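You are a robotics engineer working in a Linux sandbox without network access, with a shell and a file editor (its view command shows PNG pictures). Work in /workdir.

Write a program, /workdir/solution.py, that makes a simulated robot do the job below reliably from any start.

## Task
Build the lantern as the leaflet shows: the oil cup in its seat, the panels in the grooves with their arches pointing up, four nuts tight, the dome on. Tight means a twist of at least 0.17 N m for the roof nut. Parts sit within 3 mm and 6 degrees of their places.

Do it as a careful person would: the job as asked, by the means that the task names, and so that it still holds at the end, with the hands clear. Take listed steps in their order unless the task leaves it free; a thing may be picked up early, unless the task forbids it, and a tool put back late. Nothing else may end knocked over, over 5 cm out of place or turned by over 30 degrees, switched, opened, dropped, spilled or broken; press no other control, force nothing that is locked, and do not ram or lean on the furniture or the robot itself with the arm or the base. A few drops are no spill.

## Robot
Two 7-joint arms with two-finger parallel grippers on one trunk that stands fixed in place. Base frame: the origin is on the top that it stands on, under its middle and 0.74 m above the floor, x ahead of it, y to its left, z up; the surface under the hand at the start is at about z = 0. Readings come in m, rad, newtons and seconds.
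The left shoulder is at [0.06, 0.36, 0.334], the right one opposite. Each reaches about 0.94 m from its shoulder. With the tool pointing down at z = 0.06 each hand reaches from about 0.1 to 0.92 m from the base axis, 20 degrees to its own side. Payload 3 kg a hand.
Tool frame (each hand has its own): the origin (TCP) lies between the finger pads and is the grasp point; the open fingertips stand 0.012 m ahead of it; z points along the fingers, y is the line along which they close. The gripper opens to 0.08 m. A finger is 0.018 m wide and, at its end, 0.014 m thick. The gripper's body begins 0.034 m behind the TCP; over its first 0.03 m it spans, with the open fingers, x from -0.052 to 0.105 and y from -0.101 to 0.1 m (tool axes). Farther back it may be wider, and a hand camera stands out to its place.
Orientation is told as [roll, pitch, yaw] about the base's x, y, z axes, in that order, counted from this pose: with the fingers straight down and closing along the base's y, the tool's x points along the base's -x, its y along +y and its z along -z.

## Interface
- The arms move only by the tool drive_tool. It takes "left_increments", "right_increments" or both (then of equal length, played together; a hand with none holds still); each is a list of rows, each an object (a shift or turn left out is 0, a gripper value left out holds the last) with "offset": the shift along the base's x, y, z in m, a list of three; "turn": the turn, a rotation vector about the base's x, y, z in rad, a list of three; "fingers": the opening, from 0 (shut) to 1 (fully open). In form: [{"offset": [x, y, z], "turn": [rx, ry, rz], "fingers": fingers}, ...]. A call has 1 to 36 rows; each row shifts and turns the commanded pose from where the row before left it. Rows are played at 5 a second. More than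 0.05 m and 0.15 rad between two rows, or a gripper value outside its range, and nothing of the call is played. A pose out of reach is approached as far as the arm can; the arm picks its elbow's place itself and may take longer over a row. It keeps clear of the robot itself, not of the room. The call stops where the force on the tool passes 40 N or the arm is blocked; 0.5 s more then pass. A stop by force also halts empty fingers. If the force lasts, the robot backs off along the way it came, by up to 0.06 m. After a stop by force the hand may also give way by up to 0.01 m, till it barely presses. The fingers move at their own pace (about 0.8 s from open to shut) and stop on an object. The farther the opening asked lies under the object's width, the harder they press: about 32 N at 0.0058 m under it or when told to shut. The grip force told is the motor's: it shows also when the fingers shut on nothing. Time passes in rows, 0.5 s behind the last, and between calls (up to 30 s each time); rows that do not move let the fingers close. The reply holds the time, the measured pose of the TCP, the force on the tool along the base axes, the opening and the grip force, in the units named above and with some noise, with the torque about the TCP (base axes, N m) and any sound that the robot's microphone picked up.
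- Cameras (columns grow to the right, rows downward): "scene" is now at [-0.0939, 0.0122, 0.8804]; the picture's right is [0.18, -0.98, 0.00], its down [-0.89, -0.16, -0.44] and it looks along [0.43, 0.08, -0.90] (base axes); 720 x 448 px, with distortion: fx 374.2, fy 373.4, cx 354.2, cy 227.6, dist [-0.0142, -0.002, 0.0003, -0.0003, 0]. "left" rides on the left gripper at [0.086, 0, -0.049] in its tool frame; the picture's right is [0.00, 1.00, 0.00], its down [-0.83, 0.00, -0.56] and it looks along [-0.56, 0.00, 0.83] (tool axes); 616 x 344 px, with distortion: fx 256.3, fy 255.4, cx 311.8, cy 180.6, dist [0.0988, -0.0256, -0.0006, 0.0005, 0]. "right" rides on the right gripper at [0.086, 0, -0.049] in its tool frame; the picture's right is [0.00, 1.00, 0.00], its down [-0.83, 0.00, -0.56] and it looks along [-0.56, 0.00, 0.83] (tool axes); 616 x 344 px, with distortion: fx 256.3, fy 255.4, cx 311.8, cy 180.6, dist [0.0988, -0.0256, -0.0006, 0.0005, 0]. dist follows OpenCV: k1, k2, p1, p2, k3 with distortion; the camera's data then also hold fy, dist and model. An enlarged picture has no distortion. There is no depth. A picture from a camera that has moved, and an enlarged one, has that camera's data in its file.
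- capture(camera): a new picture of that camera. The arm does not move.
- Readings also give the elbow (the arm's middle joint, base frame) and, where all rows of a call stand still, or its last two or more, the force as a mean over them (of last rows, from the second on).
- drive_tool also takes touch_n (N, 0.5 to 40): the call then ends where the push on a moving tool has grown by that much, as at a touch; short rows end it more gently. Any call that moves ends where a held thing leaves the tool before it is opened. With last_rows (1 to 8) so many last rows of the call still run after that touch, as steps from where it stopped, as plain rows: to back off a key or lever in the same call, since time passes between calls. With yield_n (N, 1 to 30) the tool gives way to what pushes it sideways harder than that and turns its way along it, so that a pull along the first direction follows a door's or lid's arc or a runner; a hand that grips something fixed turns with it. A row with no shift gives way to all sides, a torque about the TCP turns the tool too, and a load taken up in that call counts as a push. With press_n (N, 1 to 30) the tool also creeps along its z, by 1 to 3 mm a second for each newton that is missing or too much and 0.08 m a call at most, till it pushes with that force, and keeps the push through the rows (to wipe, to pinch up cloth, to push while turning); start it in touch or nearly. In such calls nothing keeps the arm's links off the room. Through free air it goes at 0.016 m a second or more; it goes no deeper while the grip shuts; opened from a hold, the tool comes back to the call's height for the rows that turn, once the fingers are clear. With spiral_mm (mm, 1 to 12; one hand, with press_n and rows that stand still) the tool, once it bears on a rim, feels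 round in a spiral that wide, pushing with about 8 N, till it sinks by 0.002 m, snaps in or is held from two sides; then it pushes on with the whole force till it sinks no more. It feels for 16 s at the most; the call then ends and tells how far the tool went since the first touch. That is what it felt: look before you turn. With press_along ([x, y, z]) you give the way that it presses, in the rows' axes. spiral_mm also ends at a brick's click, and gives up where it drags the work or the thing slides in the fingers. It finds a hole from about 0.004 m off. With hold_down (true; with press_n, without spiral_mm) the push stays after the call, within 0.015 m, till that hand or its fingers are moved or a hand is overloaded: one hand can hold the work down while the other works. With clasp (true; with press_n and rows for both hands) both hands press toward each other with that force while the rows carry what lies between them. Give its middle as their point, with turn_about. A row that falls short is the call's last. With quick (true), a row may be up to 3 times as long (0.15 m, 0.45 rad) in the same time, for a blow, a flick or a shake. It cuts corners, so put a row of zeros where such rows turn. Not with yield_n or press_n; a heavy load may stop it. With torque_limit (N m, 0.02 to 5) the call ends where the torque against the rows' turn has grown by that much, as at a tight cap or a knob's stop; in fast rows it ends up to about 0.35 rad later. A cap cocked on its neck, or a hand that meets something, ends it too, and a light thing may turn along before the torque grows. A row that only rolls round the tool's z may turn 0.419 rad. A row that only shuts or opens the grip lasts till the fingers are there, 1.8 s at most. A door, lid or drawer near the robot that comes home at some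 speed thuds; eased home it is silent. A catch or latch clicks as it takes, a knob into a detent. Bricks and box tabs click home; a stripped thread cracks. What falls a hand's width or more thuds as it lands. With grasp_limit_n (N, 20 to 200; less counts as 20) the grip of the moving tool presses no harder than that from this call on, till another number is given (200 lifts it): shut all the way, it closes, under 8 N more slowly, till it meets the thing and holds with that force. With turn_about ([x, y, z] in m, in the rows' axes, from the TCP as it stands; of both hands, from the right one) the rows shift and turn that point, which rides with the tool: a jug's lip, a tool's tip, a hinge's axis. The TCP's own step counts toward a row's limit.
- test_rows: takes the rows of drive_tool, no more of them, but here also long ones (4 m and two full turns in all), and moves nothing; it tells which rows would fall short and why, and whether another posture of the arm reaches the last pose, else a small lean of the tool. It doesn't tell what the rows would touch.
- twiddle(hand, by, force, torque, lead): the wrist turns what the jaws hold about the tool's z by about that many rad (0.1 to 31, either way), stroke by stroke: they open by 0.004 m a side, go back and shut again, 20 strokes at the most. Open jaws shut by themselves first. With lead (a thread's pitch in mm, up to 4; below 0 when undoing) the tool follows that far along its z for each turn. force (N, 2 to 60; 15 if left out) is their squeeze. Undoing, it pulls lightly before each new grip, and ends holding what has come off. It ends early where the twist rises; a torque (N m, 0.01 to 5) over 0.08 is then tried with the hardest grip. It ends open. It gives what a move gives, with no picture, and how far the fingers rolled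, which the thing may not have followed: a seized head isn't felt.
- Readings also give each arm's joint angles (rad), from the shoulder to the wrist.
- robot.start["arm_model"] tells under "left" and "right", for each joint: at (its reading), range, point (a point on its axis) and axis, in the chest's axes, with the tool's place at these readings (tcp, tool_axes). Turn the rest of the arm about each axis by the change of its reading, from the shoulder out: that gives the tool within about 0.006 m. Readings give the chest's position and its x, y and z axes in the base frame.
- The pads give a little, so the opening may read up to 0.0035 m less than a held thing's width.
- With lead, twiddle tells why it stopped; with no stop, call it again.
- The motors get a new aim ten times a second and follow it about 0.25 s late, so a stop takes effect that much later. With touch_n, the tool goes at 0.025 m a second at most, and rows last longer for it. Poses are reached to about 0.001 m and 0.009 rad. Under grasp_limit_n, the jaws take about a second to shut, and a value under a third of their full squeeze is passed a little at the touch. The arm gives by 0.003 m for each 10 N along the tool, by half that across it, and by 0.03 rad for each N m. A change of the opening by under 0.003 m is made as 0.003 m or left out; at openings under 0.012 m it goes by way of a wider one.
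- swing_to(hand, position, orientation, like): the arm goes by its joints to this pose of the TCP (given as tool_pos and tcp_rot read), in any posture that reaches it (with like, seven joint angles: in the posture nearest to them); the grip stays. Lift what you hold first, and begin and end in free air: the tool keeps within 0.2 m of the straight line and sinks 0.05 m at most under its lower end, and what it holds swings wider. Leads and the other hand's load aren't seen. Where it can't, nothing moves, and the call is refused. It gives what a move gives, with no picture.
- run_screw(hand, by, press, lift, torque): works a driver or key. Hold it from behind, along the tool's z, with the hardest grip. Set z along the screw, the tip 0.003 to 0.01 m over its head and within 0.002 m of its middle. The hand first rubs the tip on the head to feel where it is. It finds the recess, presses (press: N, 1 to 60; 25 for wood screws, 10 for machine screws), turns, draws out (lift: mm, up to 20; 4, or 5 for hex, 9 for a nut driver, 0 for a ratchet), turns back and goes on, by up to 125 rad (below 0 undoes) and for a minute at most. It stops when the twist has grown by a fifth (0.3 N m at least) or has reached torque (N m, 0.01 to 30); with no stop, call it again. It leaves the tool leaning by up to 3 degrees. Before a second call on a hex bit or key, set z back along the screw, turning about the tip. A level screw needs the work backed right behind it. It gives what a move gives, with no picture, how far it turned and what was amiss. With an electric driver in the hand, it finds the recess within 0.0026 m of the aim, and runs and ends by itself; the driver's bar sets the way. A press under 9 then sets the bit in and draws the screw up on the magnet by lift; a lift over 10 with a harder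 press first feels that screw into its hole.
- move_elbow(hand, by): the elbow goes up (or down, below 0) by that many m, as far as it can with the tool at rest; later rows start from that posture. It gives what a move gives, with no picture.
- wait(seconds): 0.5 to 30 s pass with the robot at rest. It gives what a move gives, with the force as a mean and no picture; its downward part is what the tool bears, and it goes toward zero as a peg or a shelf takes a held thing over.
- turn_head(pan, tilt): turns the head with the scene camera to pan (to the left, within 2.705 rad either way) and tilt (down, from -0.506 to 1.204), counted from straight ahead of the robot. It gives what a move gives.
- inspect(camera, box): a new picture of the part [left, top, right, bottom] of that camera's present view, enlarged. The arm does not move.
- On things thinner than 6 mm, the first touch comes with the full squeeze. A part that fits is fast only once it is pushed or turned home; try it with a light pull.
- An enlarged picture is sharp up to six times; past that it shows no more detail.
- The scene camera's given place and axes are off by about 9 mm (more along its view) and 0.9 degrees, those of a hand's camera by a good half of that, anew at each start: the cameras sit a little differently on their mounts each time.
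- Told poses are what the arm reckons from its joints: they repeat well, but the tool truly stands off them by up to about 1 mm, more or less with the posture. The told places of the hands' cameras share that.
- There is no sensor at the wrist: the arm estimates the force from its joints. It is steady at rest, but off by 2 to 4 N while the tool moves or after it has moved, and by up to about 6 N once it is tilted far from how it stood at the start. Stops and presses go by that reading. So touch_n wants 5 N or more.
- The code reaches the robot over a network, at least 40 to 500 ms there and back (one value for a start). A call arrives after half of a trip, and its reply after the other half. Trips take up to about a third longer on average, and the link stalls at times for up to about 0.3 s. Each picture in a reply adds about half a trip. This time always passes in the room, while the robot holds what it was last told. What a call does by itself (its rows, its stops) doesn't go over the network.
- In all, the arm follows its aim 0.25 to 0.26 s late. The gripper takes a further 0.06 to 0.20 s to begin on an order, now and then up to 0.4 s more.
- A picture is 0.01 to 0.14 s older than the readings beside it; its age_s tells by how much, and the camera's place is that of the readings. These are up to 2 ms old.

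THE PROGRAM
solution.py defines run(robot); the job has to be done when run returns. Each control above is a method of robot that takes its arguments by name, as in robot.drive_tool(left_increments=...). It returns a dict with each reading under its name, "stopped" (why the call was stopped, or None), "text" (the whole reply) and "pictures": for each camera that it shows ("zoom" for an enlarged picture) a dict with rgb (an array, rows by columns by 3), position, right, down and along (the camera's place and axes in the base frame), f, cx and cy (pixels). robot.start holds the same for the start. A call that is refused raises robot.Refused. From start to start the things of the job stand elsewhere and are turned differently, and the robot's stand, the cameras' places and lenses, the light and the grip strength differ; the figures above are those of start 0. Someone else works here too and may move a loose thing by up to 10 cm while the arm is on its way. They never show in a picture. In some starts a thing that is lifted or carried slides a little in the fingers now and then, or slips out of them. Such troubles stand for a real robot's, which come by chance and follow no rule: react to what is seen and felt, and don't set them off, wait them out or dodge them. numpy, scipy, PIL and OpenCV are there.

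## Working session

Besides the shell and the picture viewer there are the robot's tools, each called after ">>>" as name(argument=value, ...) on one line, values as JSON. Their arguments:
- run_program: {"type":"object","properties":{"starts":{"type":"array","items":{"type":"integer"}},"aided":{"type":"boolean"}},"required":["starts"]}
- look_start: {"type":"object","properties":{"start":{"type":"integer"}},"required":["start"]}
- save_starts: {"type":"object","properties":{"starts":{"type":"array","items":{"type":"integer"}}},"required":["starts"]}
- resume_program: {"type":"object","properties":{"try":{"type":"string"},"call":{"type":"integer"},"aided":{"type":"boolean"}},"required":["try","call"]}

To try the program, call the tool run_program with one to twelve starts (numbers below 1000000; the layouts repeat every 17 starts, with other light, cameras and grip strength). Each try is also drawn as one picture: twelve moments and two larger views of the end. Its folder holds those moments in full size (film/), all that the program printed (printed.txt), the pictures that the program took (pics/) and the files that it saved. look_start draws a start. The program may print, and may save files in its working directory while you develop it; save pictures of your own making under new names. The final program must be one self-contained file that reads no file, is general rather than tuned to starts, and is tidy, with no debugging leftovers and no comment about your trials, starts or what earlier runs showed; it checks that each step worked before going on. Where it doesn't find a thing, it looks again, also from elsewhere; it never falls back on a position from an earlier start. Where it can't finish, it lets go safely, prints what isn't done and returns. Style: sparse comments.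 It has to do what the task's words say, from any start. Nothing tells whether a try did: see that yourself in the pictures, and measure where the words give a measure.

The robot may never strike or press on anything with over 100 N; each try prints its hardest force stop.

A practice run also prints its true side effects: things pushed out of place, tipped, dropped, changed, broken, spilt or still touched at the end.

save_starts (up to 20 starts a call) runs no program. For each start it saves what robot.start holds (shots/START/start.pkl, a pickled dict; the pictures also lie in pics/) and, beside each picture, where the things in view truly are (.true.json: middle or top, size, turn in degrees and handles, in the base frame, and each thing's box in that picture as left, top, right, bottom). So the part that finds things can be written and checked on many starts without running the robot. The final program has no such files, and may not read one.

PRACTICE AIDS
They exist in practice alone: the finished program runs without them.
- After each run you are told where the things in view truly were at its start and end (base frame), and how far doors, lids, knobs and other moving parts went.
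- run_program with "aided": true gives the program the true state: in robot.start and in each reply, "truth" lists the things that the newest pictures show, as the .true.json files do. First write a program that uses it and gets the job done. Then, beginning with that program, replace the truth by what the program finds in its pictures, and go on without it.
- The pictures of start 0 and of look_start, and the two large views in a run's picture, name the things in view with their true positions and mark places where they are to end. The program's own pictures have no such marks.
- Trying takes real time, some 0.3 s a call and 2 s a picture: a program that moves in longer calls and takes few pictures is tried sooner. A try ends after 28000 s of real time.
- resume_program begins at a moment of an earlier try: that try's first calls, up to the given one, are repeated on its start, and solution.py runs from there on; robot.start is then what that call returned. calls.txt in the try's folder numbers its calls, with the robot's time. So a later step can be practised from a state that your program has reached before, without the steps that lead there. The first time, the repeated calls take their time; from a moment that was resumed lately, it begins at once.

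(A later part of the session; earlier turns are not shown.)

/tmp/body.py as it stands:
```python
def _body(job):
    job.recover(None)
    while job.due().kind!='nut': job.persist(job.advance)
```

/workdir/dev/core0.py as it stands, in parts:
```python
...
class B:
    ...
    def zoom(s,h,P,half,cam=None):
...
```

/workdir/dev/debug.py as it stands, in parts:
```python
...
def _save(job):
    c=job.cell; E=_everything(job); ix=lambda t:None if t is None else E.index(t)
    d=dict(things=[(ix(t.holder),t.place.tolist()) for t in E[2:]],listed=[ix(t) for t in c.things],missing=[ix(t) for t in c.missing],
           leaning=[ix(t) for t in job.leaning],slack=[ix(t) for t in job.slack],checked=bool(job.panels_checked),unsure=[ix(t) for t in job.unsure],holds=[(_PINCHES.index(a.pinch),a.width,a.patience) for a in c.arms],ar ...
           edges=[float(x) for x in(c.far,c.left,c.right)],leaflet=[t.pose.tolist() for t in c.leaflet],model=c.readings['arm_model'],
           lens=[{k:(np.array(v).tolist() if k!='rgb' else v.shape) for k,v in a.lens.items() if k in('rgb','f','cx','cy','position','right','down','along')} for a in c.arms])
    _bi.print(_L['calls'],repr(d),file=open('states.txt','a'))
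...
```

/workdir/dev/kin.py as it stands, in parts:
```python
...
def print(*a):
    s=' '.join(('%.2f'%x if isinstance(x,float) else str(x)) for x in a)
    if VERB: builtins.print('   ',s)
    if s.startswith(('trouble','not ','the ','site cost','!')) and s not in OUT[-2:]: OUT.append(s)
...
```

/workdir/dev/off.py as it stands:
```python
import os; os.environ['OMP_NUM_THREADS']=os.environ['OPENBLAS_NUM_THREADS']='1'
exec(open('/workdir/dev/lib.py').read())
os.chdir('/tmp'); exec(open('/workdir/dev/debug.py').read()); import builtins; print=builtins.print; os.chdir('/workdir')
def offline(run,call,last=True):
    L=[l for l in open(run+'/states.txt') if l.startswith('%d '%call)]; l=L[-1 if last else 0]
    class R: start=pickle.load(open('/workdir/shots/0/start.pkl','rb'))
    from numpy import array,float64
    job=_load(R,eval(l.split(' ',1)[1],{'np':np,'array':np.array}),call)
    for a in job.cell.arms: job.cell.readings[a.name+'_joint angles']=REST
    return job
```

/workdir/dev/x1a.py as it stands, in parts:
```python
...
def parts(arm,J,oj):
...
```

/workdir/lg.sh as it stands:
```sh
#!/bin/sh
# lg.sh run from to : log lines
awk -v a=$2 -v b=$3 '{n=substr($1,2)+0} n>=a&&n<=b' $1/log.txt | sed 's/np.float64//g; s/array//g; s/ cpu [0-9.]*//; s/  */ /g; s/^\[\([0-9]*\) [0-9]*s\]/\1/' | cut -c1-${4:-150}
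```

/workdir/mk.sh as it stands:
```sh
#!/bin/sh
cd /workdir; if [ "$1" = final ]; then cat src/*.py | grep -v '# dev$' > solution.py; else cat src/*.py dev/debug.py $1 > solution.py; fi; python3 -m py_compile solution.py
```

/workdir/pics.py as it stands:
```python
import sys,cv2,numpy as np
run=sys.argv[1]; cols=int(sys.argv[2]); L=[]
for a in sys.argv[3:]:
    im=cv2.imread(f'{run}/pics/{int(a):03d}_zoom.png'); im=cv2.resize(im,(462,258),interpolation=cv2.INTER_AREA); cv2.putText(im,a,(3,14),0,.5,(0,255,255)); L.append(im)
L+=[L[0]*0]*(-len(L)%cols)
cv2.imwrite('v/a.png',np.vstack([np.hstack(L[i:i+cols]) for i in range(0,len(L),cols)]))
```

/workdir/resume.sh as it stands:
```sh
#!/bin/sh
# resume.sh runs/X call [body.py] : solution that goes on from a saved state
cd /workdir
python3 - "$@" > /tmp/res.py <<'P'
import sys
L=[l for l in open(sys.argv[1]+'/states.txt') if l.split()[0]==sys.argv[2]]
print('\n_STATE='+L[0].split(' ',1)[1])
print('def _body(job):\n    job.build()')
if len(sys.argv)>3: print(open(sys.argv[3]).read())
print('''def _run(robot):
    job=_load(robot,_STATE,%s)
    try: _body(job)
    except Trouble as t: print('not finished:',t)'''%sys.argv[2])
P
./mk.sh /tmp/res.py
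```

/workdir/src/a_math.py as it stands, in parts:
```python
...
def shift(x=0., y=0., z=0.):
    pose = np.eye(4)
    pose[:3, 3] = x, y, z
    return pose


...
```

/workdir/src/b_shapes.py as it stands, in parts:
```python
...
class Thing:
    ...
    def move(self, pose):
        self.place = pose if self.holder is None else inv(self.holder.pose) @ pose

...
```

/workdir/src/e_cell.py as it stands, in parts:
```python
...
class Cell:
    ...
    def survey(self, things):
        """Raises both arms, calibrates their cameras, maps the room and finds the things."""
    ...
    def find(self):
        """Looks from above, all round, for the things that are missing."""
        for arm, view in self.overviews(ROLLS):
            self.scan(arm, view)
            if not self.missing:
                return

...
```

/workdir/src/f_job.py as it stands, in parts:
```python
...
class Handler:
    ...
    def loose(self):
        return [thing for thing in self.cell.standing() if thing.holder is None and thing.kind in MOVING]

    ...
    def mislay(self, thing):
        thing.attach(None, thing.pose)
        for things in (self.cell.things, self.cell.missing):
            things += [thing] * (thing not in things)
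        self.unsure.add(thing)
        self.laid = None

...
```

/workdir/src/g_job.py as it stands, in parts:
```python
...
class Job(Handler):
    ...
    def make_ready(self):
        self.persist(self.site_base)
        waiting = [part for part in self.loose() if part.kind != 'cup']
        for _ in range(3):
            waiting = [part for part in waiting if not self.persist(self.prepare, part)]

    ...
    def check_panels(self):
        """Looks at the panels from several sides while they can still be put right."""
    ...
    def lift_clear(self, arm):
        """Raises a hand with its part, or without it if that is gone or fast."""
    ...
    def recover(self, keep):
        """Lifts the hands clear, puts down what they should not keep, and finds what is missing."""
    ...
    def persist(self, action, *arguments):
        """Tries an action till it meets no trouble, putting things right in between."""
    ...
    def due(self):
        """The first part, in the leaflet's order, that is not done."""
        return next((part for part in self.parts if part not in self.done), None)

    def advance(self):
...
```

View /workdir/v/a.png

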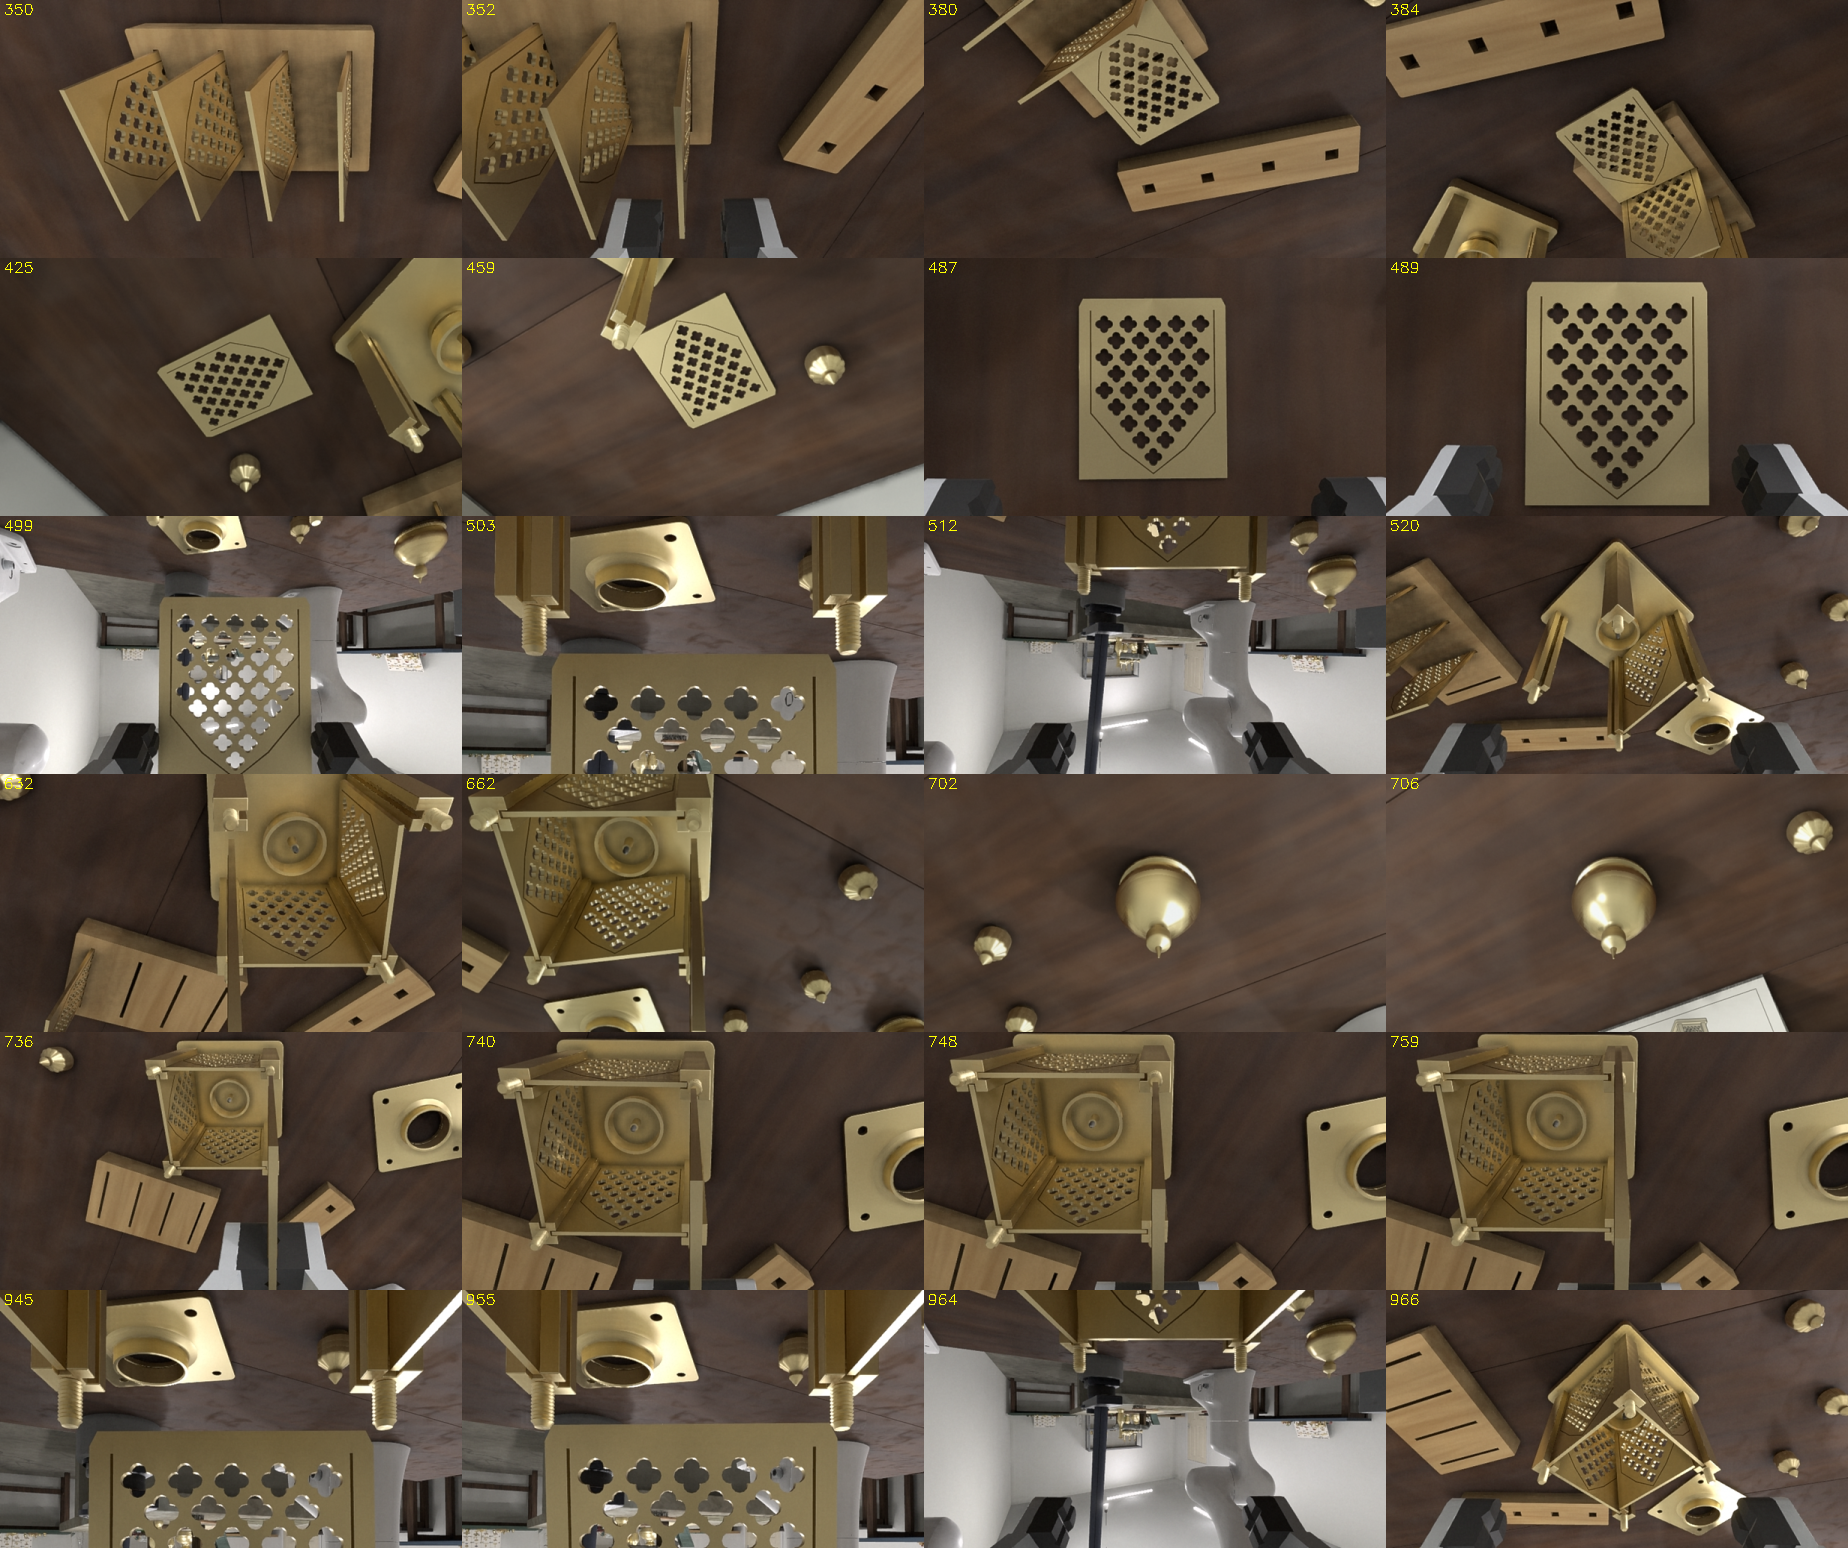

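```bash
cd /workdir && python3 pics.py runs/059_start213 4 671 674 676 678 710 712 714 717 719 721 725 727 1039 1041 1043 1075 1077 1084 1086 1088 1096 1100 1110 1120
```

```text
(no output)
```

View /workdir/v/a.png

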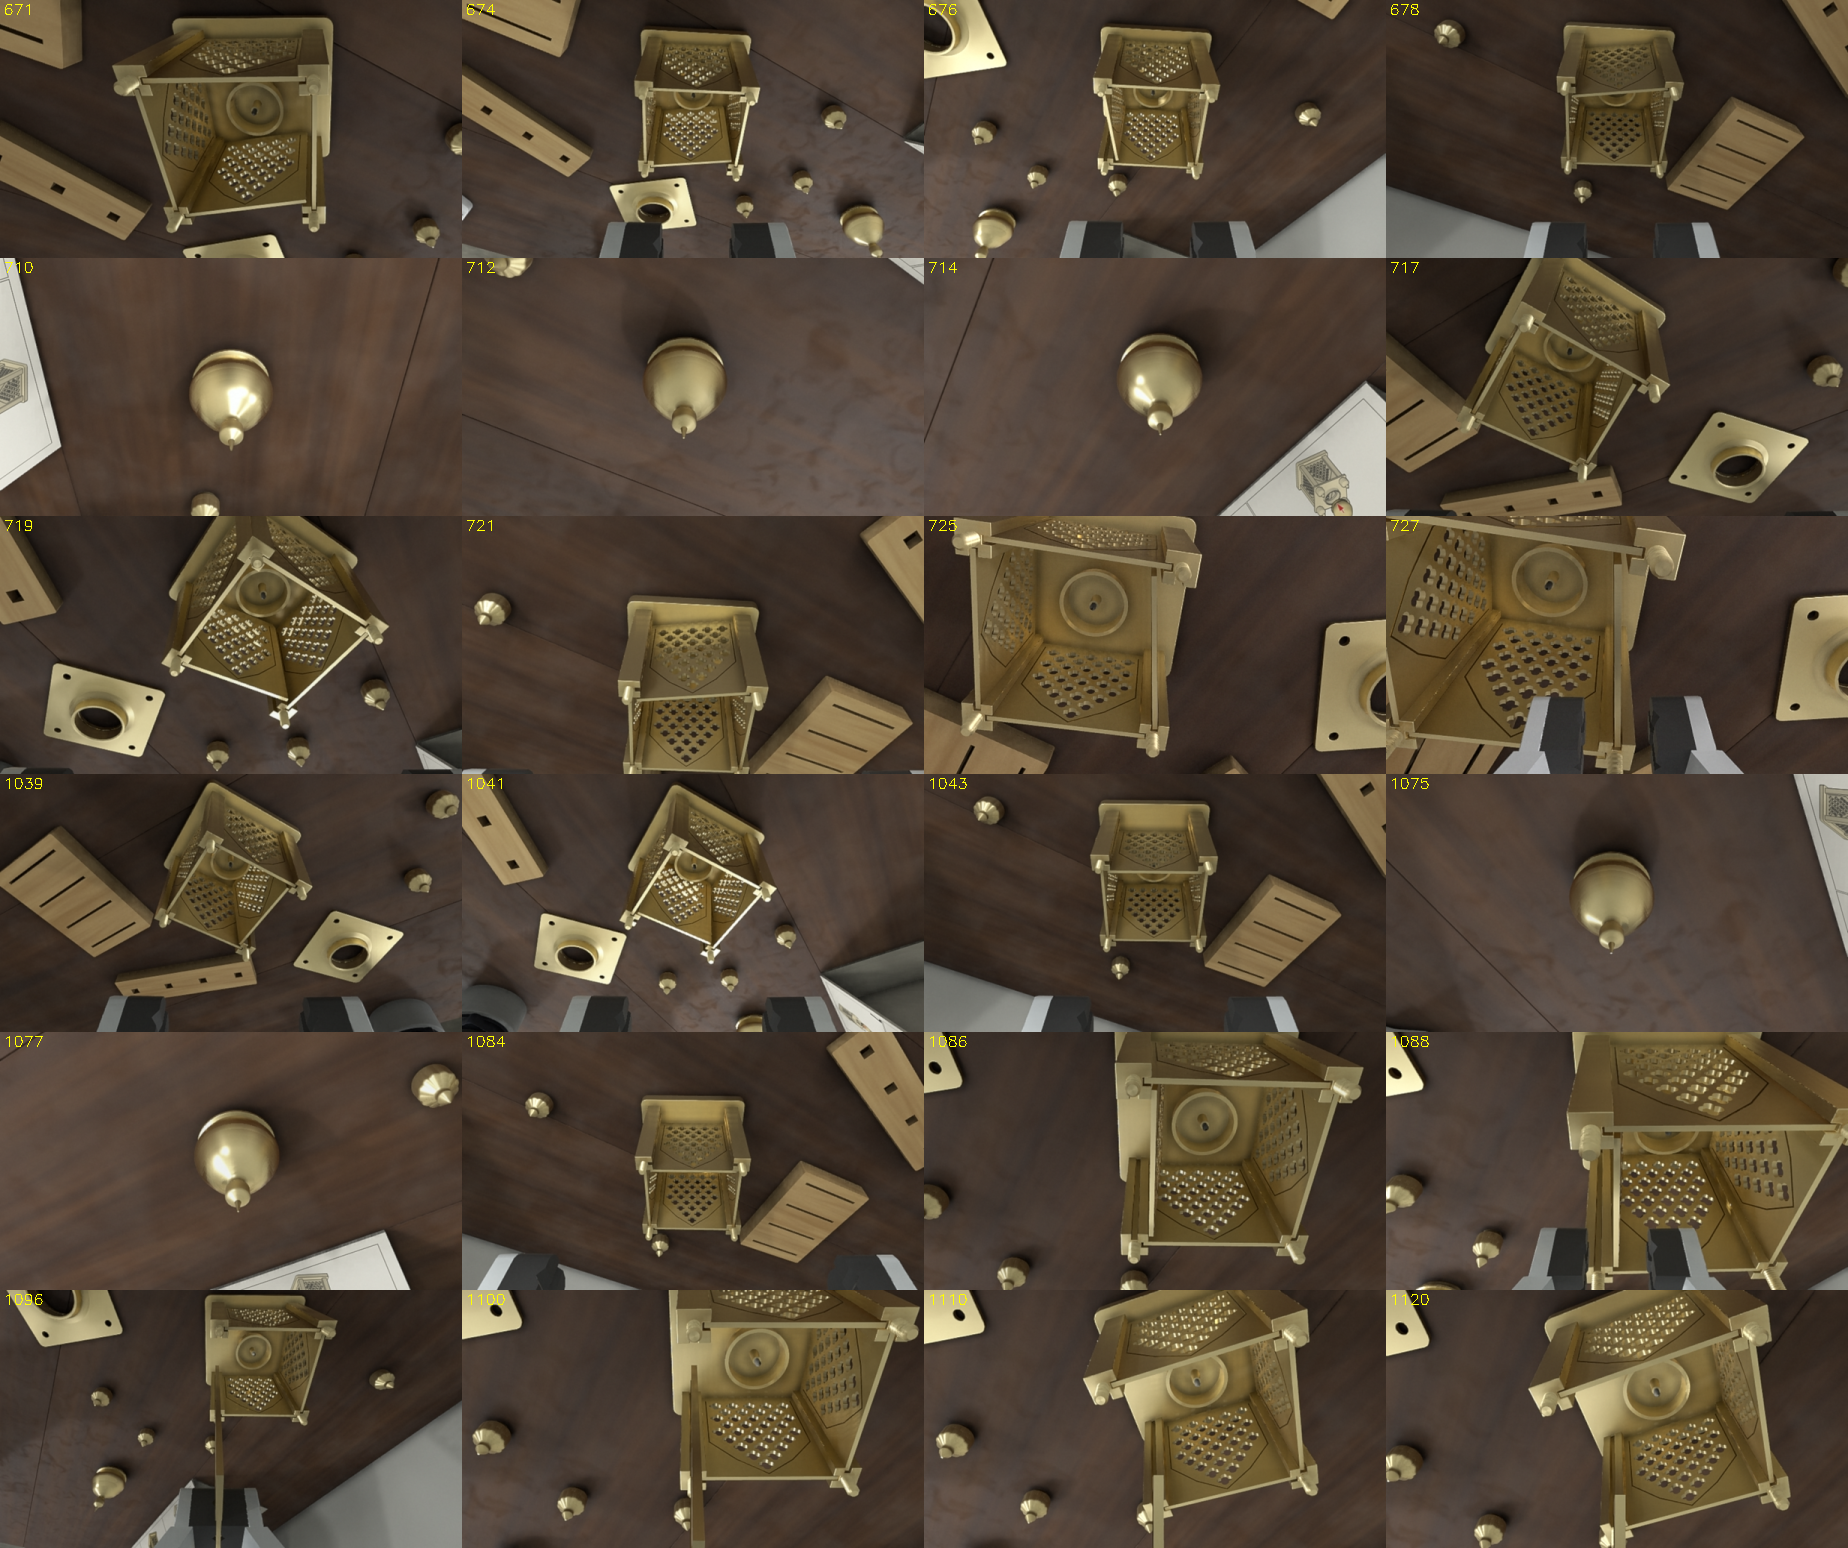

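```bash
cd /workdir && sed -n 1,85p dev/debug.py | cut -c1-260; sed -n 100,130p dev/debug.py | cut -c1-200
```

```text
# ---- development hooks
import pickle as _pk, time as _time, traceback as _tb, builtins as _bi
np.set_printoptions(precision=2,suppress=True,linewidth=170)
_L={'n':0,'calls':0,'views':[],'cell':None,'quiet':0}
_KIND={'lantern base':'base','oil cup':'cup','lantern roof':'roof','lantern dome':'dome','roof nut':'nut','grooved post':'post','pierced panel':'panel','post rack':'post rack','panel rack':'panel rack'}
_MID={'base':9,'cup':13,'roof':9,'dome':39,'nut':16.7,'post':57.5,'panel':45.5,'post rack':8.5,'panel rack':11}
_f=open('log.txt','w'); _v=open('verbose.txt','w')
def _log(*a):
    c=_L['cell']; _bi.print('[%d %.0fs]'%(_L['calls'],c.readings['t'] if c else 0),*a,file=_f,flush=True)
def print(*a):
    _log('##',*a)
    if any(w in str(a[0]) for w in ('not fin','not done','not t','not s')): _bi.print('[%d]'%_L['calls'],*a)
_call=Cell.call
def call(self,name,**k):
    _L['cell']=self
    try: r=_call(self,name,**k)
    except Trouble:
        _log('REFUSED',name,{a:np.round(b,3).tolist() if a in('position','orientation','like') else b for a,b in k.items()},[a.joints for a in self.arms]); raise
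    _L['calls']+=1
    if name!='inspect':
        kk={a:(('%d rows sum %s %s %s'%(len(b),np.sum([x.get('offset',[0,0,0]) for x in b],0)*1000,np.sum([x.get('turn',[0,0,0]) for x in b],0)/DEG,[x['fingers'] for x in b if 'fingers' in x])) if 'increments' in a else (np.round(b,3).tolist() if isinstance(b,
        _bi.print('[%d]'%_L['calls'],name,kk,'\n   ',r['text'].replace('\n',' | '),file=_v,flush=True)
    if r.get('stopped') and 'as much as was asked' not in r['stopped']: _log('STOP',name,r['stopped'])
    if r.get('heard'): _log('HEARD',name,r['heard'])
    if name=='inspect': _L['pic']=r['pictures']['zoom']; _L['truth']=r.get('truth',[])
    return r
Cell.call=call
def _state(c):
    return [(t.kind,t.pose,getattr(t.holder,'kind',getattr(t.holder,'name',None))) for t in c.known()]
_look=Arm.look
def look(self,*a,**k):
    v=_look(self,*a,**k); v.id=_L['calls']; v.truth=_L['truth']; v.fits=[]
    p=dict(_L['pic']); p['rgb']=cv2.imencode('.png',p['rgb'])[1]
    _pk.dump(dict(id=v.id,pic=p,mount=inv(frame(p['position'],[p[a] for a in('right','down','along')]))@v.pose,wood=self.wood,tool=self.pose,opening=self.opening,truth=v.truth,state=_state(self.cell),arm=self.name),_L['out']); _L['out'].flush()
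    return v
Arm.look=look
def _err(t,truth):
    c=apply(t.pose,np.array([0,0,_MID[t.kind]*MM])); L=[u for u in truth if _KIND.get(u['name'])==t.kind]
    if not L: return ''
    u=min(L,key=lambda u:norm(c-u['centre'])); per={'base':90,'roof':90,'post':360,'panel':180,'post rack':180,'panel rack':180}.get(t.kind)
    y=(heading(t.pose[:3,0])/DEG-u['yaw']+per/2)%per-per/2 if per else 0
    return 'err %s %.1f tilt %.1f/%s'%(((c-u['centre'])/MM).round(1),y,np.arccos(np.clip(t.pose[2,2],-1,1))/DEG,u['tilt'])
_fit=View.fit
def fit(self,thing,axes,spread,others=()):
    b=thing.pose; s=_fit(self,thing,axes,spread,others); whole=thing.kind!='panel rack'
    if not _L['quiet']:
        w,r=gap(b,thing.pose); held=thing.holder in _L['cell'].arms
        _log('  fit v%d'%self.id,thing.kind+'*'*held,'%.2f'%s,'mv',(w/MM).round(1),(r/DEG).round(1),_err(thing,self.truth))
        _pk.dump(dict(fit=self.id,kind=thing.kind,dots=self.project(self.contour(thing.family() if whole else [thing],[o for o in others if o not in (thing.family() if whole else [thing])])[0])),_L['out'])
    return s
View.fit=fit
_ident=View.identify
def identify(self,*a):
    _L['quiet']=1; r=_ident(self,*a); _L['quiet']=0
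    s=' '.join('%s %.2f'%(f[1].kind,f[0]) for f in sorted(self.found,key=lambda f:-f[0])[:4])
    if r: b=r[0].pose; r[0].move(r[1]); s+=' at %s '%r[1][:3,3]+_err(r[0],self.truth); r[0].move(b)
    _log('  identify v%d'%self.id,s); return r
View.identify=identify
def _wrap(cls,name,show=None):
    f=getattr(cls,name)
    def g(self,*a,**k):
        if not show: _log(name,*[getattr(x,'kind',getattr(x,'name','')) for x in a])
        t=_time.process_time(); r=f(self,*a,**k)
        if show: _log(name,show(self,a,r),'cpu %.1f'%(_time.process_time()-t))
        return r
    setattr(cls,name,g)
for n in('approach','take','insert','set_down','release','recover','make_room','clear_round','stand_up','lay_down','screw','prepare','drag','seek','rake','fetch','return_to','straighten','check_panels','doubt_posts'): _wrap(Job,n)
_wrap(Job,'choose',lambda s,a,r:(a[0].kind,round(float(r.cost),2))+((r.arm.name,r.posture.round(2),'pinch %d tilt %.0f'%(a[1].index(r.pinch),tilt_of(a[0].pose@r.grasp)/DEG)) if r.arm else ()))
def _pose(t,P): 
    b=t.pose; t.move(P); s='%s tilt %.0f '%((apply(P,np.array([0,0,_MID[t.kind]*MM]))/MM).round(0),np.arccos(np.clip(P[2,2],-1,1))/DEG)+_err(t,_L.get('truth',[])); t.move(b); return s
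_wrap(Search,'merit',lambda s,a,r:'%.2f (%.2f %.2f) '%(r,*s.parts)+_pose(s.thing,s.thing.pose))
_wrap(Search,'candidates',lambda s,a,r:(a[0].round(3),[v.id for v in s.views]))
_wrap(Cell,'map_room',lambda s,a,r:(round(s.far,3),round(s.left,3),round(s.right,3),[(t.pose[:2,3].round(3),round(heading(t.pose[:3,0])/DEG)) for t in s.leaflet]))
_wrap(Arm,'calibrate',lambda s,a,r:np.r_[s.eye[:3,3]*1000,gap(SAME,s.eye)[1]/DEG])
_PINCHES=[None,ANYHOW,RING]+[p for d in(MOUNTING,MOVING) for L in d.values() for p in L]
def _everything(job): return job.cell.arms+[job.base]+job.racks+job.parts
def _save(job):
    c=job.cell; E=_everything(job); ix=lambda t:None if t is None else E.index(t)
    d=dict(things=[(ix(t.holder),t.place.tolist()) for t in E[2:]],listed=[ix(t) for t in c.things],missing=[ix(t) for t in c.missing],
           leaning=[ix(t) for t in job.leaning],slack=[ix(t) for t in job.slack],checked=bool(job.panels_checked),unsure=[ix(t) for t in job.unsure],holds=[(_PINCHES.index(a.pinch),a.width,a.patience) for a in c.arms],arms=[(SAME.tolist(),np.array(a.wood).toli
           edges=[float(x) for x in(c.far,c.left,c.right)],leaflet=[t.pose.tolist() for t in c.leaflet],model=c.readings['arm_model'],
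           lens=[{k:(np.array(v).tolist() if k!='rgb' else v.shape) for k,v in a.lens.items() if k in('rgb','f','cx','cy','position','right','down','along')} for a in c.arms])
    _bi.print(_L['calls'],repr(d),file=open('states.txt','a'))
    return job
def _saving(name):
    f=getattr(Job,name)
    def g(self,*a,**k):
        _save(self); return f(self,*a,**k)
    setattr(Job,name,g)
for n in('mount','prepare','site_base','recover','straighten','check_panels'): _saving(n)
_run=run
def run(robot):
    _L['out']=open('views.pkl','wb')
    try: _run(robot)
    except Exception: _bi.print(_tb.format_exc())
    _log('END cpu',_time.process_time()); _L['out'].close()
```

```bash
cd /workdir && cat > /tmp/x.py <<'E'

def _run(robot):
    job = Job(robot)
    job.cell.survey([job.base, *job.racks, *[part for part in job.parts if not part.holder]])
    job.make_ready()
    while job.due().kind != 'roof' or not job.panels_checked: job.persist(job.advance)
    _save(job)
E
./mk.sh /tmp/x.py
```

```text
(no output)
```

>>> run_program(starts=[213], aided=true)

```text
start 213: the program ran to its end; ended at 613 s after 396 calls; force stops 0; side effects: none; picture: runs/060_start213/film.png
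truly, at the start (base frame, m): lantern base middle [0.421, 0.089, 0.009], turned 27.0 degrees; oil cup middle [0.565, -0.041, 0.013], turned -167.0 degrees; lantern roof middle [0.202, 0.027, 0.009], turned 130.0 degrees; grooved post middle [0.286, 0.325, 0.064], turned -106.0 degrees; pierced panel middle [0.394, 0.272, 0.052], turned -86.0 degrees; grooved post middle [0.271, 0.275, 0.064], turned -106.0 degrees; pierced panel middle [0.434, 0.275, 0.052], turned -86.0 degrees; grooved post middle [0.257, 0.225, 0.064], turned -106.0 degrees; pierced panel middle [0.474, 0.278, 0.052], turned -86.0 degrees; grooved post middle [0.243, 0.175, 0.064], turned -106.0 degrees; pierced panel middle [0.514, 0.281, 0.052], turned -86.0 degrees; lantern dome middle [0.243, -0.24, 0.039], turned -162.0 degrees; roof nut middle [0.417, -0.174, 0.012], turned -174.0 degrees; roof nut middle [0.381, -0.125, 0.012], turned -166.0 degrees; roof nut middle [0.319, -0.314, 0.012], turned -119.0 degrees; roof nut middle [0.326, -0.419, 0.012], turned -106.0 degrees
truly, at the end (base frame, m): lantern base middle [0.421, 0.089, 0.009], turned 27.0 degrees; oil cup middle [0.421, 0.09, 0.026], turned -81.0 degrees; lantern roof middle [0.202, 0.027, 0.009], turned 130.0 degrees; grooved post middle [0.439, 0.145, 0.06], turned -153.0 degrees; pierced panel middle [0.458, 0.108, 0.059], turned -64.0 degrees; grooved post middle [0.476, 0.071, 0.06], turned 117.0 degrees; pierced panel middle [0.402, 0.125, 0.059], turned -153.0 degrees; grooved post middle [0.403, 0.034, 0.06], turned 27.0 degrees; pierced panel middle [0.439, 0.053, 0.059], turned -154.0 degrees; grooved post middle [0.366, 0.108, 0.06], turned -63.0 degrees; pierced panel middle [0.384, 0.071, 0.059], turned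 -63.0 degrees; lantern dome middle [0.243, -0.24, 0.039], turned -162.0 degrees; roof nut middle [0.461, -0.08, 0.017], turned 60.0 degrees; roof nut middle [0.361, -0.12, 0.017], turned -72.0 degrees; roof nut middle [0.601, 0.139, 0.017], turned -89.0 degrees; roof nut middle [0.28, -0.078, 0.017], turned 60.0 degrees
```

```bash
cd /workdir && cat > pmap.sh <<'E'
#!/bin/bash
r=$1; shift
paste <(ls $r/pics | grep zoom.png | sed 's/_zoom.png//' | sort -n) <(grep inspect $r/calls.txt | awk '{print $1}') | awk -v L=" $* " 'index(L," "($1+0)" "){printf "%s->%s ", $1,$2}'; echo
E
chmod +x pmap.sh; ./pmap.sh runs/059_start213 461 468 470 479 484 487 489 499 503 512 671 674 721 725 923 929 1039 1084 1086; grep -c inspect runs/059_start213/calls.txt; ls runs/059_start213/pics | grep -c zoom.png; cut -d' ' -f1 runs/060_start213/states.txt | tr '\n' ' '; grep -n "approach panel" runs/060_start213/log.txt; grep calibrate runs/060_start213/log.txt
```

```text
461->417 468->423 470->425 479->434 484->439 487->442 489->444 499->453 503->457 512->466 671->620 674->623 721->668 725->672 923->865 929->871 1039->978 1084->1022 1086->1024 
317
317
24 24 24 44 66 87 106 106 125 145 171 200 227 254 280 307 334 361 390 396 356:[280 445s] approach panel 
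411:[307 482s] approach panel 
466:[334 520s] approach panel 
521:[361 558s] approach panel 
[5 6s] calibrate [ 83.4   -1.55 -44.28 -27.01 -27.18  86.8 ] cpu 0.2
[7 8s] calibrate [ 83.95  -0.93 -43.49 -27.14 -26.67  87.14] cpu 0.2
```

```bash
cd /workdir && cat > /tmp/body2.py <<'E'
def _body(job):
    c = job.cell
    for t in job.loose():
        if t.kind == 'nut': job.mislay(t)
    for a in c.arms: job.lift_clear(a)
    c.find()
    job.mislay(job.due()); job.due().move(shift(0.55, 0.03, 0.01))
    job.recover(None)
    p = job.due()
    while job.due() is p: job.persist(job.advance)
    job.check_panels()
E
./resume.sh runs/060_start213 280 /tmp/body2.py
```

```text
(no output)
```

>>> resume_program(try="059_start213", call=439, aided=true)

```text
start 213: the program ran to its end; ended at 878 s after 64 calls; force stops 0; side effects: none; picture: runs/061_start213/film.png
truly, at the start (base frame, m): lantern base middle [0.421, 0.089, 0.009], turned 27.0 degrees; oil cup middle [0.565, -0.041, 0.013], turned -167.0 degrees; lantern roof middle [0.202, 0.027, 0.009], turned 130.0 degrees; grooved post middle [0.286, 0.325, 0.064], turned -106.0 degrees; pierced panel middle [0.394, 0.272, 0.052], turned -86.0 degrees; grooved post middle [0.271, 0.275, 0.064], turned -106.0 degrees; pierced panel middle [0.434, 0.275, 0.052], turned -86.0 degrees; grooved post middle [0.257, 0.225, 0.064], turned -106.0 degrees; pierced panel middle [0.474, 0.278, 0.052], turned -86.0 degrees; grooved post middle [0.243, 0.175, 0.064], turned -106.0 degrees; pierced panel middle [0.514, 0.281, 0.052], turned -86.0 degrees; lantern dome middle [0.243, -0.24, 0.039], turned -162.0 degrees; roof nut middle [0.417, -0.174, 0.012], turned -174.0 degrees; roof nut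 middle [0.381, -0.125, 0.012], turned -166.0 degrees; roof nut middle [0.319, -0.314, 0.012], turned -119.0 degrees; roof nut middle [0.326, -0.419, 0.012], turned -106.0 degrees
truly, at the end (base frame, m): lantern base middle [0.421, 0.089, 0.009], turned 27.0 degrees; oil cup middle [0.421, 0.089, 0.026], turned 69.0 degrees; lantern roof middle [0.202, 0.027, 0.009], turned 130.0 degrees; grooved post middle [0.476, 0.071, 0.06], turned 117.0 degrees; pierced panel middle [0.457, 0.108, 0.059], turned 117.0 degrees; grooved post middle [0.403, 0.034, 0.06], turned 27.0 degrees; pierced panel middle [0.436, 0.275, 0.051], turned -86.0 degrees; grooved post middle [0.439, 0.144, 0.06], turned -153.0 degrees; pierced panel middle [0.474, 0.278, 0.051], turned -86.0 degrees; grooved post middle [0.366, 0.107, 0.06], turned -63.0 degrees; pierced panel middle [0.514, 0.281, 0.051], turned -86.0 degrees; lantern dome middle [0.34, -0.251, 0.039], turned -155.0 degrees; roof nut middle [0.462, -0.078, 0.017], turned 61.0 degrees; roof nut middle [0.361, -0.119, 0.017], turned 59.0 degrees; roof nut middle [0.6, 0.139, 0.017], turned -91.0 degrees; roof nut middle [0.28, -0.08, 0.017], turned 60.0 degrees
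```

```bash
cd /workdir && ./lg.sh runs/061_start213 0 999 130 | grep -v "identify\|merit" | awk '/choose/{p=1} p' | head -70
```

```text
311 choose ('panel', 3.76, 'left', ([-0.19, 0.72, 0.74, 2.04, 0.4 , 0.31, 1.57]), 'pinch 1 tilt 36')
311 approach panel 
314 fit v314 panel 0.98 mv [ 0. -0.1 0.5] [-0. 0. -0.1] err [-0.8 -1.8 0.7] -0.4 tilt 90.0/90
314 fit v314 panel 0.98 mv [ 0. -0.1 0.5] [ 0. -0. -0.1] err [-0.8 -1.8 0.7] -0.4 tilt 90.0/90
316 fit v316 panel 0.97 mv [0.1 0.3 0.2] [-0. -0. -0.] err [-0.6 -1.5 0.4] -0.4 tilt 90.0/90
316 fit v316 panel 0.97 mv [0.1 0.3 0.2] [ 0. -0. -0.] err [-0.6 -1.5 0.4] -0.4 tilt 90.0/90
316 ## votes [ 0.36 -0.24]
316 take panel 
324 insert left panel 
325 fit v325 panel* 0.86 mv [-0.3 -0.5 0.2] [-0.3 0.3 -0.1] err [-0.5 -0.5 -0.8] 0.5 tilt 0.5/0
325 fit v325 panel* 0.78 mv [ 0. -0. 3.3] [-0. -0. 0.] err [-0.3 -0.3 -0.7] 0.6 tilt 0.3/0
325 fit v325 panel* 0.83 mv [-0. -0.3 0. ] [-0.2 0. -0.1] err [-0.3 -0.4 -0.7] 0.5 tilt 0.2/0
325 fit v325 panel* 0.47 mv [-0. 0. -1.8] [-0. -0. 0.] err [ -0.3 -0.3 -13.9] 0.6 tilt 0.3/0
325 fit v325 panel* 0.50 mv [-0.3 -0.4 0.1] [-0.2 0.2 -0.1] err [ -0.5 -0.4 -13.8] 0.6 tilt 0.4/0
325 fit v325 panel* 0.46 mv [ 0. -0. 3.9] [-0. -0. 0.] err [ -0.3 -0.3 -16.1] 0.6 tilt 0.3/0
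325 fit v325 panel* 0.49 mv [-0.3 -0.3 0.1] [-0.2 0.2 -0. ] err [ -0.5 -0.4 -16. ] 0.6 tilt 0.4/0
325 fit v325 panel* 0.83 mv [-0.6 -0.3 0. ] [-0. -0. 0.] err [-0.9 -0.6 -1. ] 0.6 tilt 0.3/0
325 fit v325 panel* 0.88 mv [ 0.1 -0.2 0. ] [-0.2 -0.1 -0. ] err [-0.9 -0.7 -1. ] 0.6 tilt 0.1/0
325 fit v325 base 0.67 mv [ 0.3 -0.1 0. ] [ 0. 0. -0.2] err [-0.5 -0.3 0. ] -0.9 tilt 0.0/0
325 fit v325 base 0.68 mv [0.3 1.1 0. ] [0. 0. 1.1] err [-0.4 0.8 0. ] 0.4 tilt 0.0/0
328 fit v328 panel* 0.86 mv [ 0.1 -0.3 0. ] [-0.2 -0.1 -0.1] err [-0.1 -0.5 -1. ] -0.0 tilt 0.3/0
328 fit v328 panel* 0.80 mv [-0. 0. 3.] [ 0. 0. -0.] err [-0.2 -0.4 -1.1] 0.1 tilt 0.1/0
328 fit v328 panel* 0.86 mv [ 0.2 -0.3 0. ] [-0.2 -0.1 -0.1] err [-0.1 -0.5 -1. ] -0.0 tilt 0.3/0
328 fit v328 panel* 0.46 mv [-0. 0. 3.2] [ 0. 0. -0.] err [-0.2 -0.4 -8.8] 0.1 tilt 0.1/0
328 fit v328 panel* 0.49 mv [ 0. -0.3 0.1] [-0.1 -0. 0. ] err [-0.2 -0.5 -8.8] 0.1 tilt 0.2/0
328 fit v328 panel* 0.48 mv [-0. 0. 3.1] [ 0. 0. -0.] err [ -0.2 -0.4 -17. ] 0.1 tilt 0.1/0
328 fit v328 panel* 0.50 mv [ 0.2 -0.1 0. ] [ 0. -0.1 0. ] err [ -0.1 -0.5 -17. ] 0.1 tilt 0.2/0
328 fit v328 panel* 0.82 mv [-0.2 -0.1 -0. ] [ 0. 0. -0.] err [-0.4 -0.5 -1.1] 0.1 tilt 0.1/0
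328 fit v328 panel* 0.89 mv [ 0.3 -0.2 0. ] [-0.1 -0.3 -0.1] err [-0.3 -0.6 -1.1] 0.0 tilt 0.4/0
328 fit v328 base 0.66 mv [-0.1 -1.1 0. ] [ 0. 0. -0.6] err [-0.6 -0.3 0. ] -0.2 tilt 0.0/0
328 fit v328 base 0.66 mv [-0.1 -1.1 0. ] [ 0. 0. -0.7] err [-0.5 -0.2 0. ] -0.3 tilt 0.0/0
329 fit v329 panel* 0.86 mv [ 0.2 -0.2 0. ] [-0.2 -0.3 -0.1] err [-0.2 -0.5 -1. ] -0.0 tilt 0.4/0
329 fit v329 base 0.61 mv [-0.3 -0.1 0. ] [ 0. 0. -0.] err [-0.8 -0.3 0. ] -0.3 tilt 0.0/0
329 fit v329 post 0.62 mv [ 1.6 -0.3 -0. ] [-1.2 0. 1.5] err [ 0.8 0.2 -0.5] 0.9 tilt 0.8/0
329 fit v329 post 0.57 mv [ 0.6 0.9 -0. ] [ 0.3 1. -0.4] err [ 0.9 0.2 -0.5] -0.6 tilt 1.3/0
334 ## panel left [ 0.2 0.2 -0.3] [-1.1 -0.2 0.5]
334 release left panel base 
338 fit v338 base 0.58 mv [-1.2 -0.5 0. ] [ 0. 0. -0.] err [-2. -0.9 0. ] -0.3 tilt 0.0/0
338 fit v338 base 0.58 mv [-1.3 -0.5 0. ] [0. 0. 0.1] err [-2. -0.8 0. ] -0.2 tilt 0.0/0
338 fit v338 panel 0.95 mv [-0.3 -0.1 -0. ] [0. 0.1 0.5] err [ 0.4 -0.6 -0.5] -0.0 tilt 0.1/0
338 fit v338 panel 0.21 mv [0. 0.1 1.3] [0. 0. 0.] err [ 0.6 -0.3 7.8] -0.5 tilt 0.0/0
338 fit v338 panel 0.29 mv [0.1 0.2 3.7] [0. 0. 0.] err [ 0.7 -0.3 18.2] -0.5 tilt 0.0/0
338 fit v338 panel 0.28 mv [ 0.1 0.2 -0.1] [0. 0. 0.] err [ 0.7 -0.3 22.4] -0.5 tilt 0.0/0
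338 fit v338 panel 0.28 mv [0.1 0.2 3.8] [0. 0. 0.] err [ 0.7 -0.3 34.3] -0.5 tilt 0.0/0
338 fit v338 panel 0.27 mv [ 0.1 0.2 -1.1] [0. 0. 0.] err [ 0.7 -0.3 37.4] -0.5 tilt 0.0/0
338 fit v338 panel 0.28 mv [-0. -0. 4.3] [0. 0. 0.] err [ 0.6 -0.5 50.8] -0.5 tilt 0.0/0
338 fit v338 panel 0.37 mv [-0. -0.1 -0.2] [0. 0. 0.] err [ 0.6 -0.6 54.3] -0.5 tilt 0.0/0
338 fit v338 post 0.75 mv [ 0.8 0.1 -0. ] [-0.3 1. 0.3] err [-0.1 -0.2 -0.5] 0.1 tilt 1.0/0
338 fit v338 post 0.74 mv [ 0.2 -0. -0. ] [-0.4 1.3 0.4] err [-0.4 -0.3 -0.5] 0.2 tilt 1.4/0
338 ## stance [[0.75, 0.0]]
338 fit v338 post 0.74 mv [ 0.6 0.3 -0. ] [-0.5 0.7 -1.4] err [-0.7 -0.1 -0.5] -1.6 tilt 0.8/0
338 fit v338 post 0.75 mv [ 0.2 0. -0. ] [-0.6 0.9 -1.5] err [-0.9 -0.2 -0.5] -1.7 tilt 1.1/0
338 ## stance [[0.75, 0.0]]
338 fit v338 post 0.68 mv [ 0.4 -0.6 0. ] [-0.1 -0.2 4.5] err [-1.9 -1.3 -0.5] 4.3 tilt 0.2/0
338 fit v338 post 0.74 mv [ 0.7 -0.6 -0. ] [-1.5 1.5 5.1] err [-0. 0.1 -0.5] 4.9 tilt 2.1/0
338 ## stance [[0.74, 0.0]]
338 fit v338 post 0.65 mv [ 0.1 0.1 -0. ] [-0.1 0.1 -0.8] err [-1.9 -0.5 -0.5] -1.0 tilt 0.1/0
338 fit v338 post 0.68 mv [ 0.1 0.1 -0. ] [-0.6 1.8 -1.1] err [-0.2 -0. -0.5] -1.3 tilt 1.9/0
338 ## stance [[0.68, 0.0]]
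338 check_panels
344 fit v340 base 0.62 mv [3. 0.3 0. ] [0. 0. 0.1] err [ 0.9 -0.5 0. ] -0.1 tilt 0.0/0
344 fit v340 panel 0.71 mv [0.1 0.1 0. ] [ 0.7 -1.4 -0.1] err [ 2.3 -0.8 -0.5] -0.0 tilt 1.6/0
344 fit v342 base 0.59 mv [-0.8 1.6 -0. ] [ 0. 0. -0.1] err [0.2 1.1 0. ] -0.2 tilt 0.0/0
344 fit v342 panel 0.77 mv [0.2 0.1 0. ] [ 0.7 -1.4 0.1] err [ 1.7 0.8 -0.5] 0.1 tilt 1.5/0
344 fit v344 base 0.67 mv [-1.6 -2. -0. ] [ 0. 0. -0.1] err [-1.5 -0.9 0. ] -0.3 tilt 0.0/0
344 fit v344 panel 0.87 mv [-1. -0.5 -0. ] [ 0.4 -0.8 0.4] err [-0.6 -1.6 -0.5] 0.3 tilt 0.8/0
344 ## panels [([0.71, 0.77, 0.87])]
344 END
```

```bash
cd /workdir && cat > /tmp/an.py <<'E'
exec(open('/workdir/dev/off.py').read())
import json
job=offline('runs/060_start213',280)
run='runs/059_start213'
nom={}
for a in job.cell.arms:
    p=json.load(open(f'{run}/pics/000_{a.name}.json'))
    st=pickle.load(open('shots/0/start.pkl','rb'))
E
sed -n 1,3p runs/059_start213/calls.txt; cat runs/059_start213/pics/000_left.json | cut -c1-400; for n in 499 502 503 512 944 945 955 964; do python3 -c "
import json;p=json.load(open('runs/059_start213/pics/${n}_zoom.json'));print($n,p['position'],p['along'],p['right'],p['f'])"; done; sed -n 444,466p runs/059_start213/calls.txt | tr '\n' '|'; python3 - <<'E'
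import pickle
f=open('/workdir/runs/060_start213/views.pkl','rb'); seen=set()
import numpy as np; np.set_printoptions(precision=4,suppress=True)
while len(seen)<2:
    e=pickle.load(f)
    if 'id' in e and e['id']>20 and e['arm'] not in seen: seen.add(e['arm']); print(e['arm'],e['id'],e['mount'][:3,3])
E
```

```text
1 1.3 s drive_tool
2 3.0 s swing_to
3 5.0 s swing_to
{"position": [0.3882, 0.2968, 0.3421], "right": [0.0019, 1.0, 0.0008], "down": [0.8262, -0.002, 0.5634], "along": [0.5634, -0.0004, -0.8262], "f": 256.3, "cx": 311.8, "cy": 180.6, "fy": 255.4, "dist": [0.0988, -0.0256, -0.0006, 0.0005, 0], "model": "radial", "age_s": 0.029}
499 [0.478, 0.1169, 0.1848] [-0.8945, -0.4457, -0.0337] [0.4459, -0.895, 0.0013] 266.9
502 [0.4776, 0.116, 0.1471] [-0.8941, -0.4467, -0.0327] [0.4469, -0.8946, 0.002] 266.9
503 [0.4776, 0.116, 0.1472] [-0.8941, -0.4466, -0.0327] [0.4468, -0.8946, 0.0019] 505.1
512 [0.476, 0.1267, 0.1451] [-0.8658, -0.5004, -0.0073] [0.5003, -0.8653, -0.029] 266.9
944 [0.4759, 0.1172, 0.1491] [-0.8678, -0.4955, -0.0356] [0.4959, -0.8684, -0.0028] 266.9
945 [0.4759, 0.1172, 0.1492] [-0.8678, -0.4956, -0.0356] [0.496, -0.8683, -0.0029] 505.1
955 [0.4779, 0.119, 0.1492] [-0.8711, -0.4895, -0.039] [0.4902, -0.8717, -0.0045] 493.5
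964 [0.4798, 0.1205, 0.1432] [-0.8724, -0.4886, 0.0118] [0.4887, -0.8725, 0.0009] 266.9
444 778.7 s inspect|445 779.9 s drive_tool|446 781.6 s drive_tool|447 783.2 s drive_tool|448 784.3 s drive_tool|449 785.9 s drive_tool|450 787.2 s drive_tool|451 790.8 s swing_to|452 792.6 s swing_to|453 792.8 s inspect|454 794.4 s drive_tool|455 796.1 s drive_tool|456 796.3 s inspect|457 797.4 s inspect|458 798.8 s drive_tool|459 799.8 s drive_tool|460 800.7 s drive_tool|461 802.1 s drive_tool|462 818.1 s drive_tool|463 819.2 s drive_tool|464 820.7 s drive_tool|465 821.8 s drive_tool|466 822.0 s inspect|left 21 [-0.0017 -0.0012  0.0048]
right 24 [-0.0002 -0.0008  0.0052]
```

```bash
cd /workdir && cat > /tmp/body2.py <<'E'
def _body(job):
    c = job.cell
    job.parts[-1].move(shift(0.34, -0.251))
    job.check_panels()
    job.recover(None)
    for _ in range(2):
        try: job.advance()
        except Trouble as t: print('trouble', t); break
E
./resume.sh runs/060_start213 390 /tmp/body2.py
```

```text
(no output)
```

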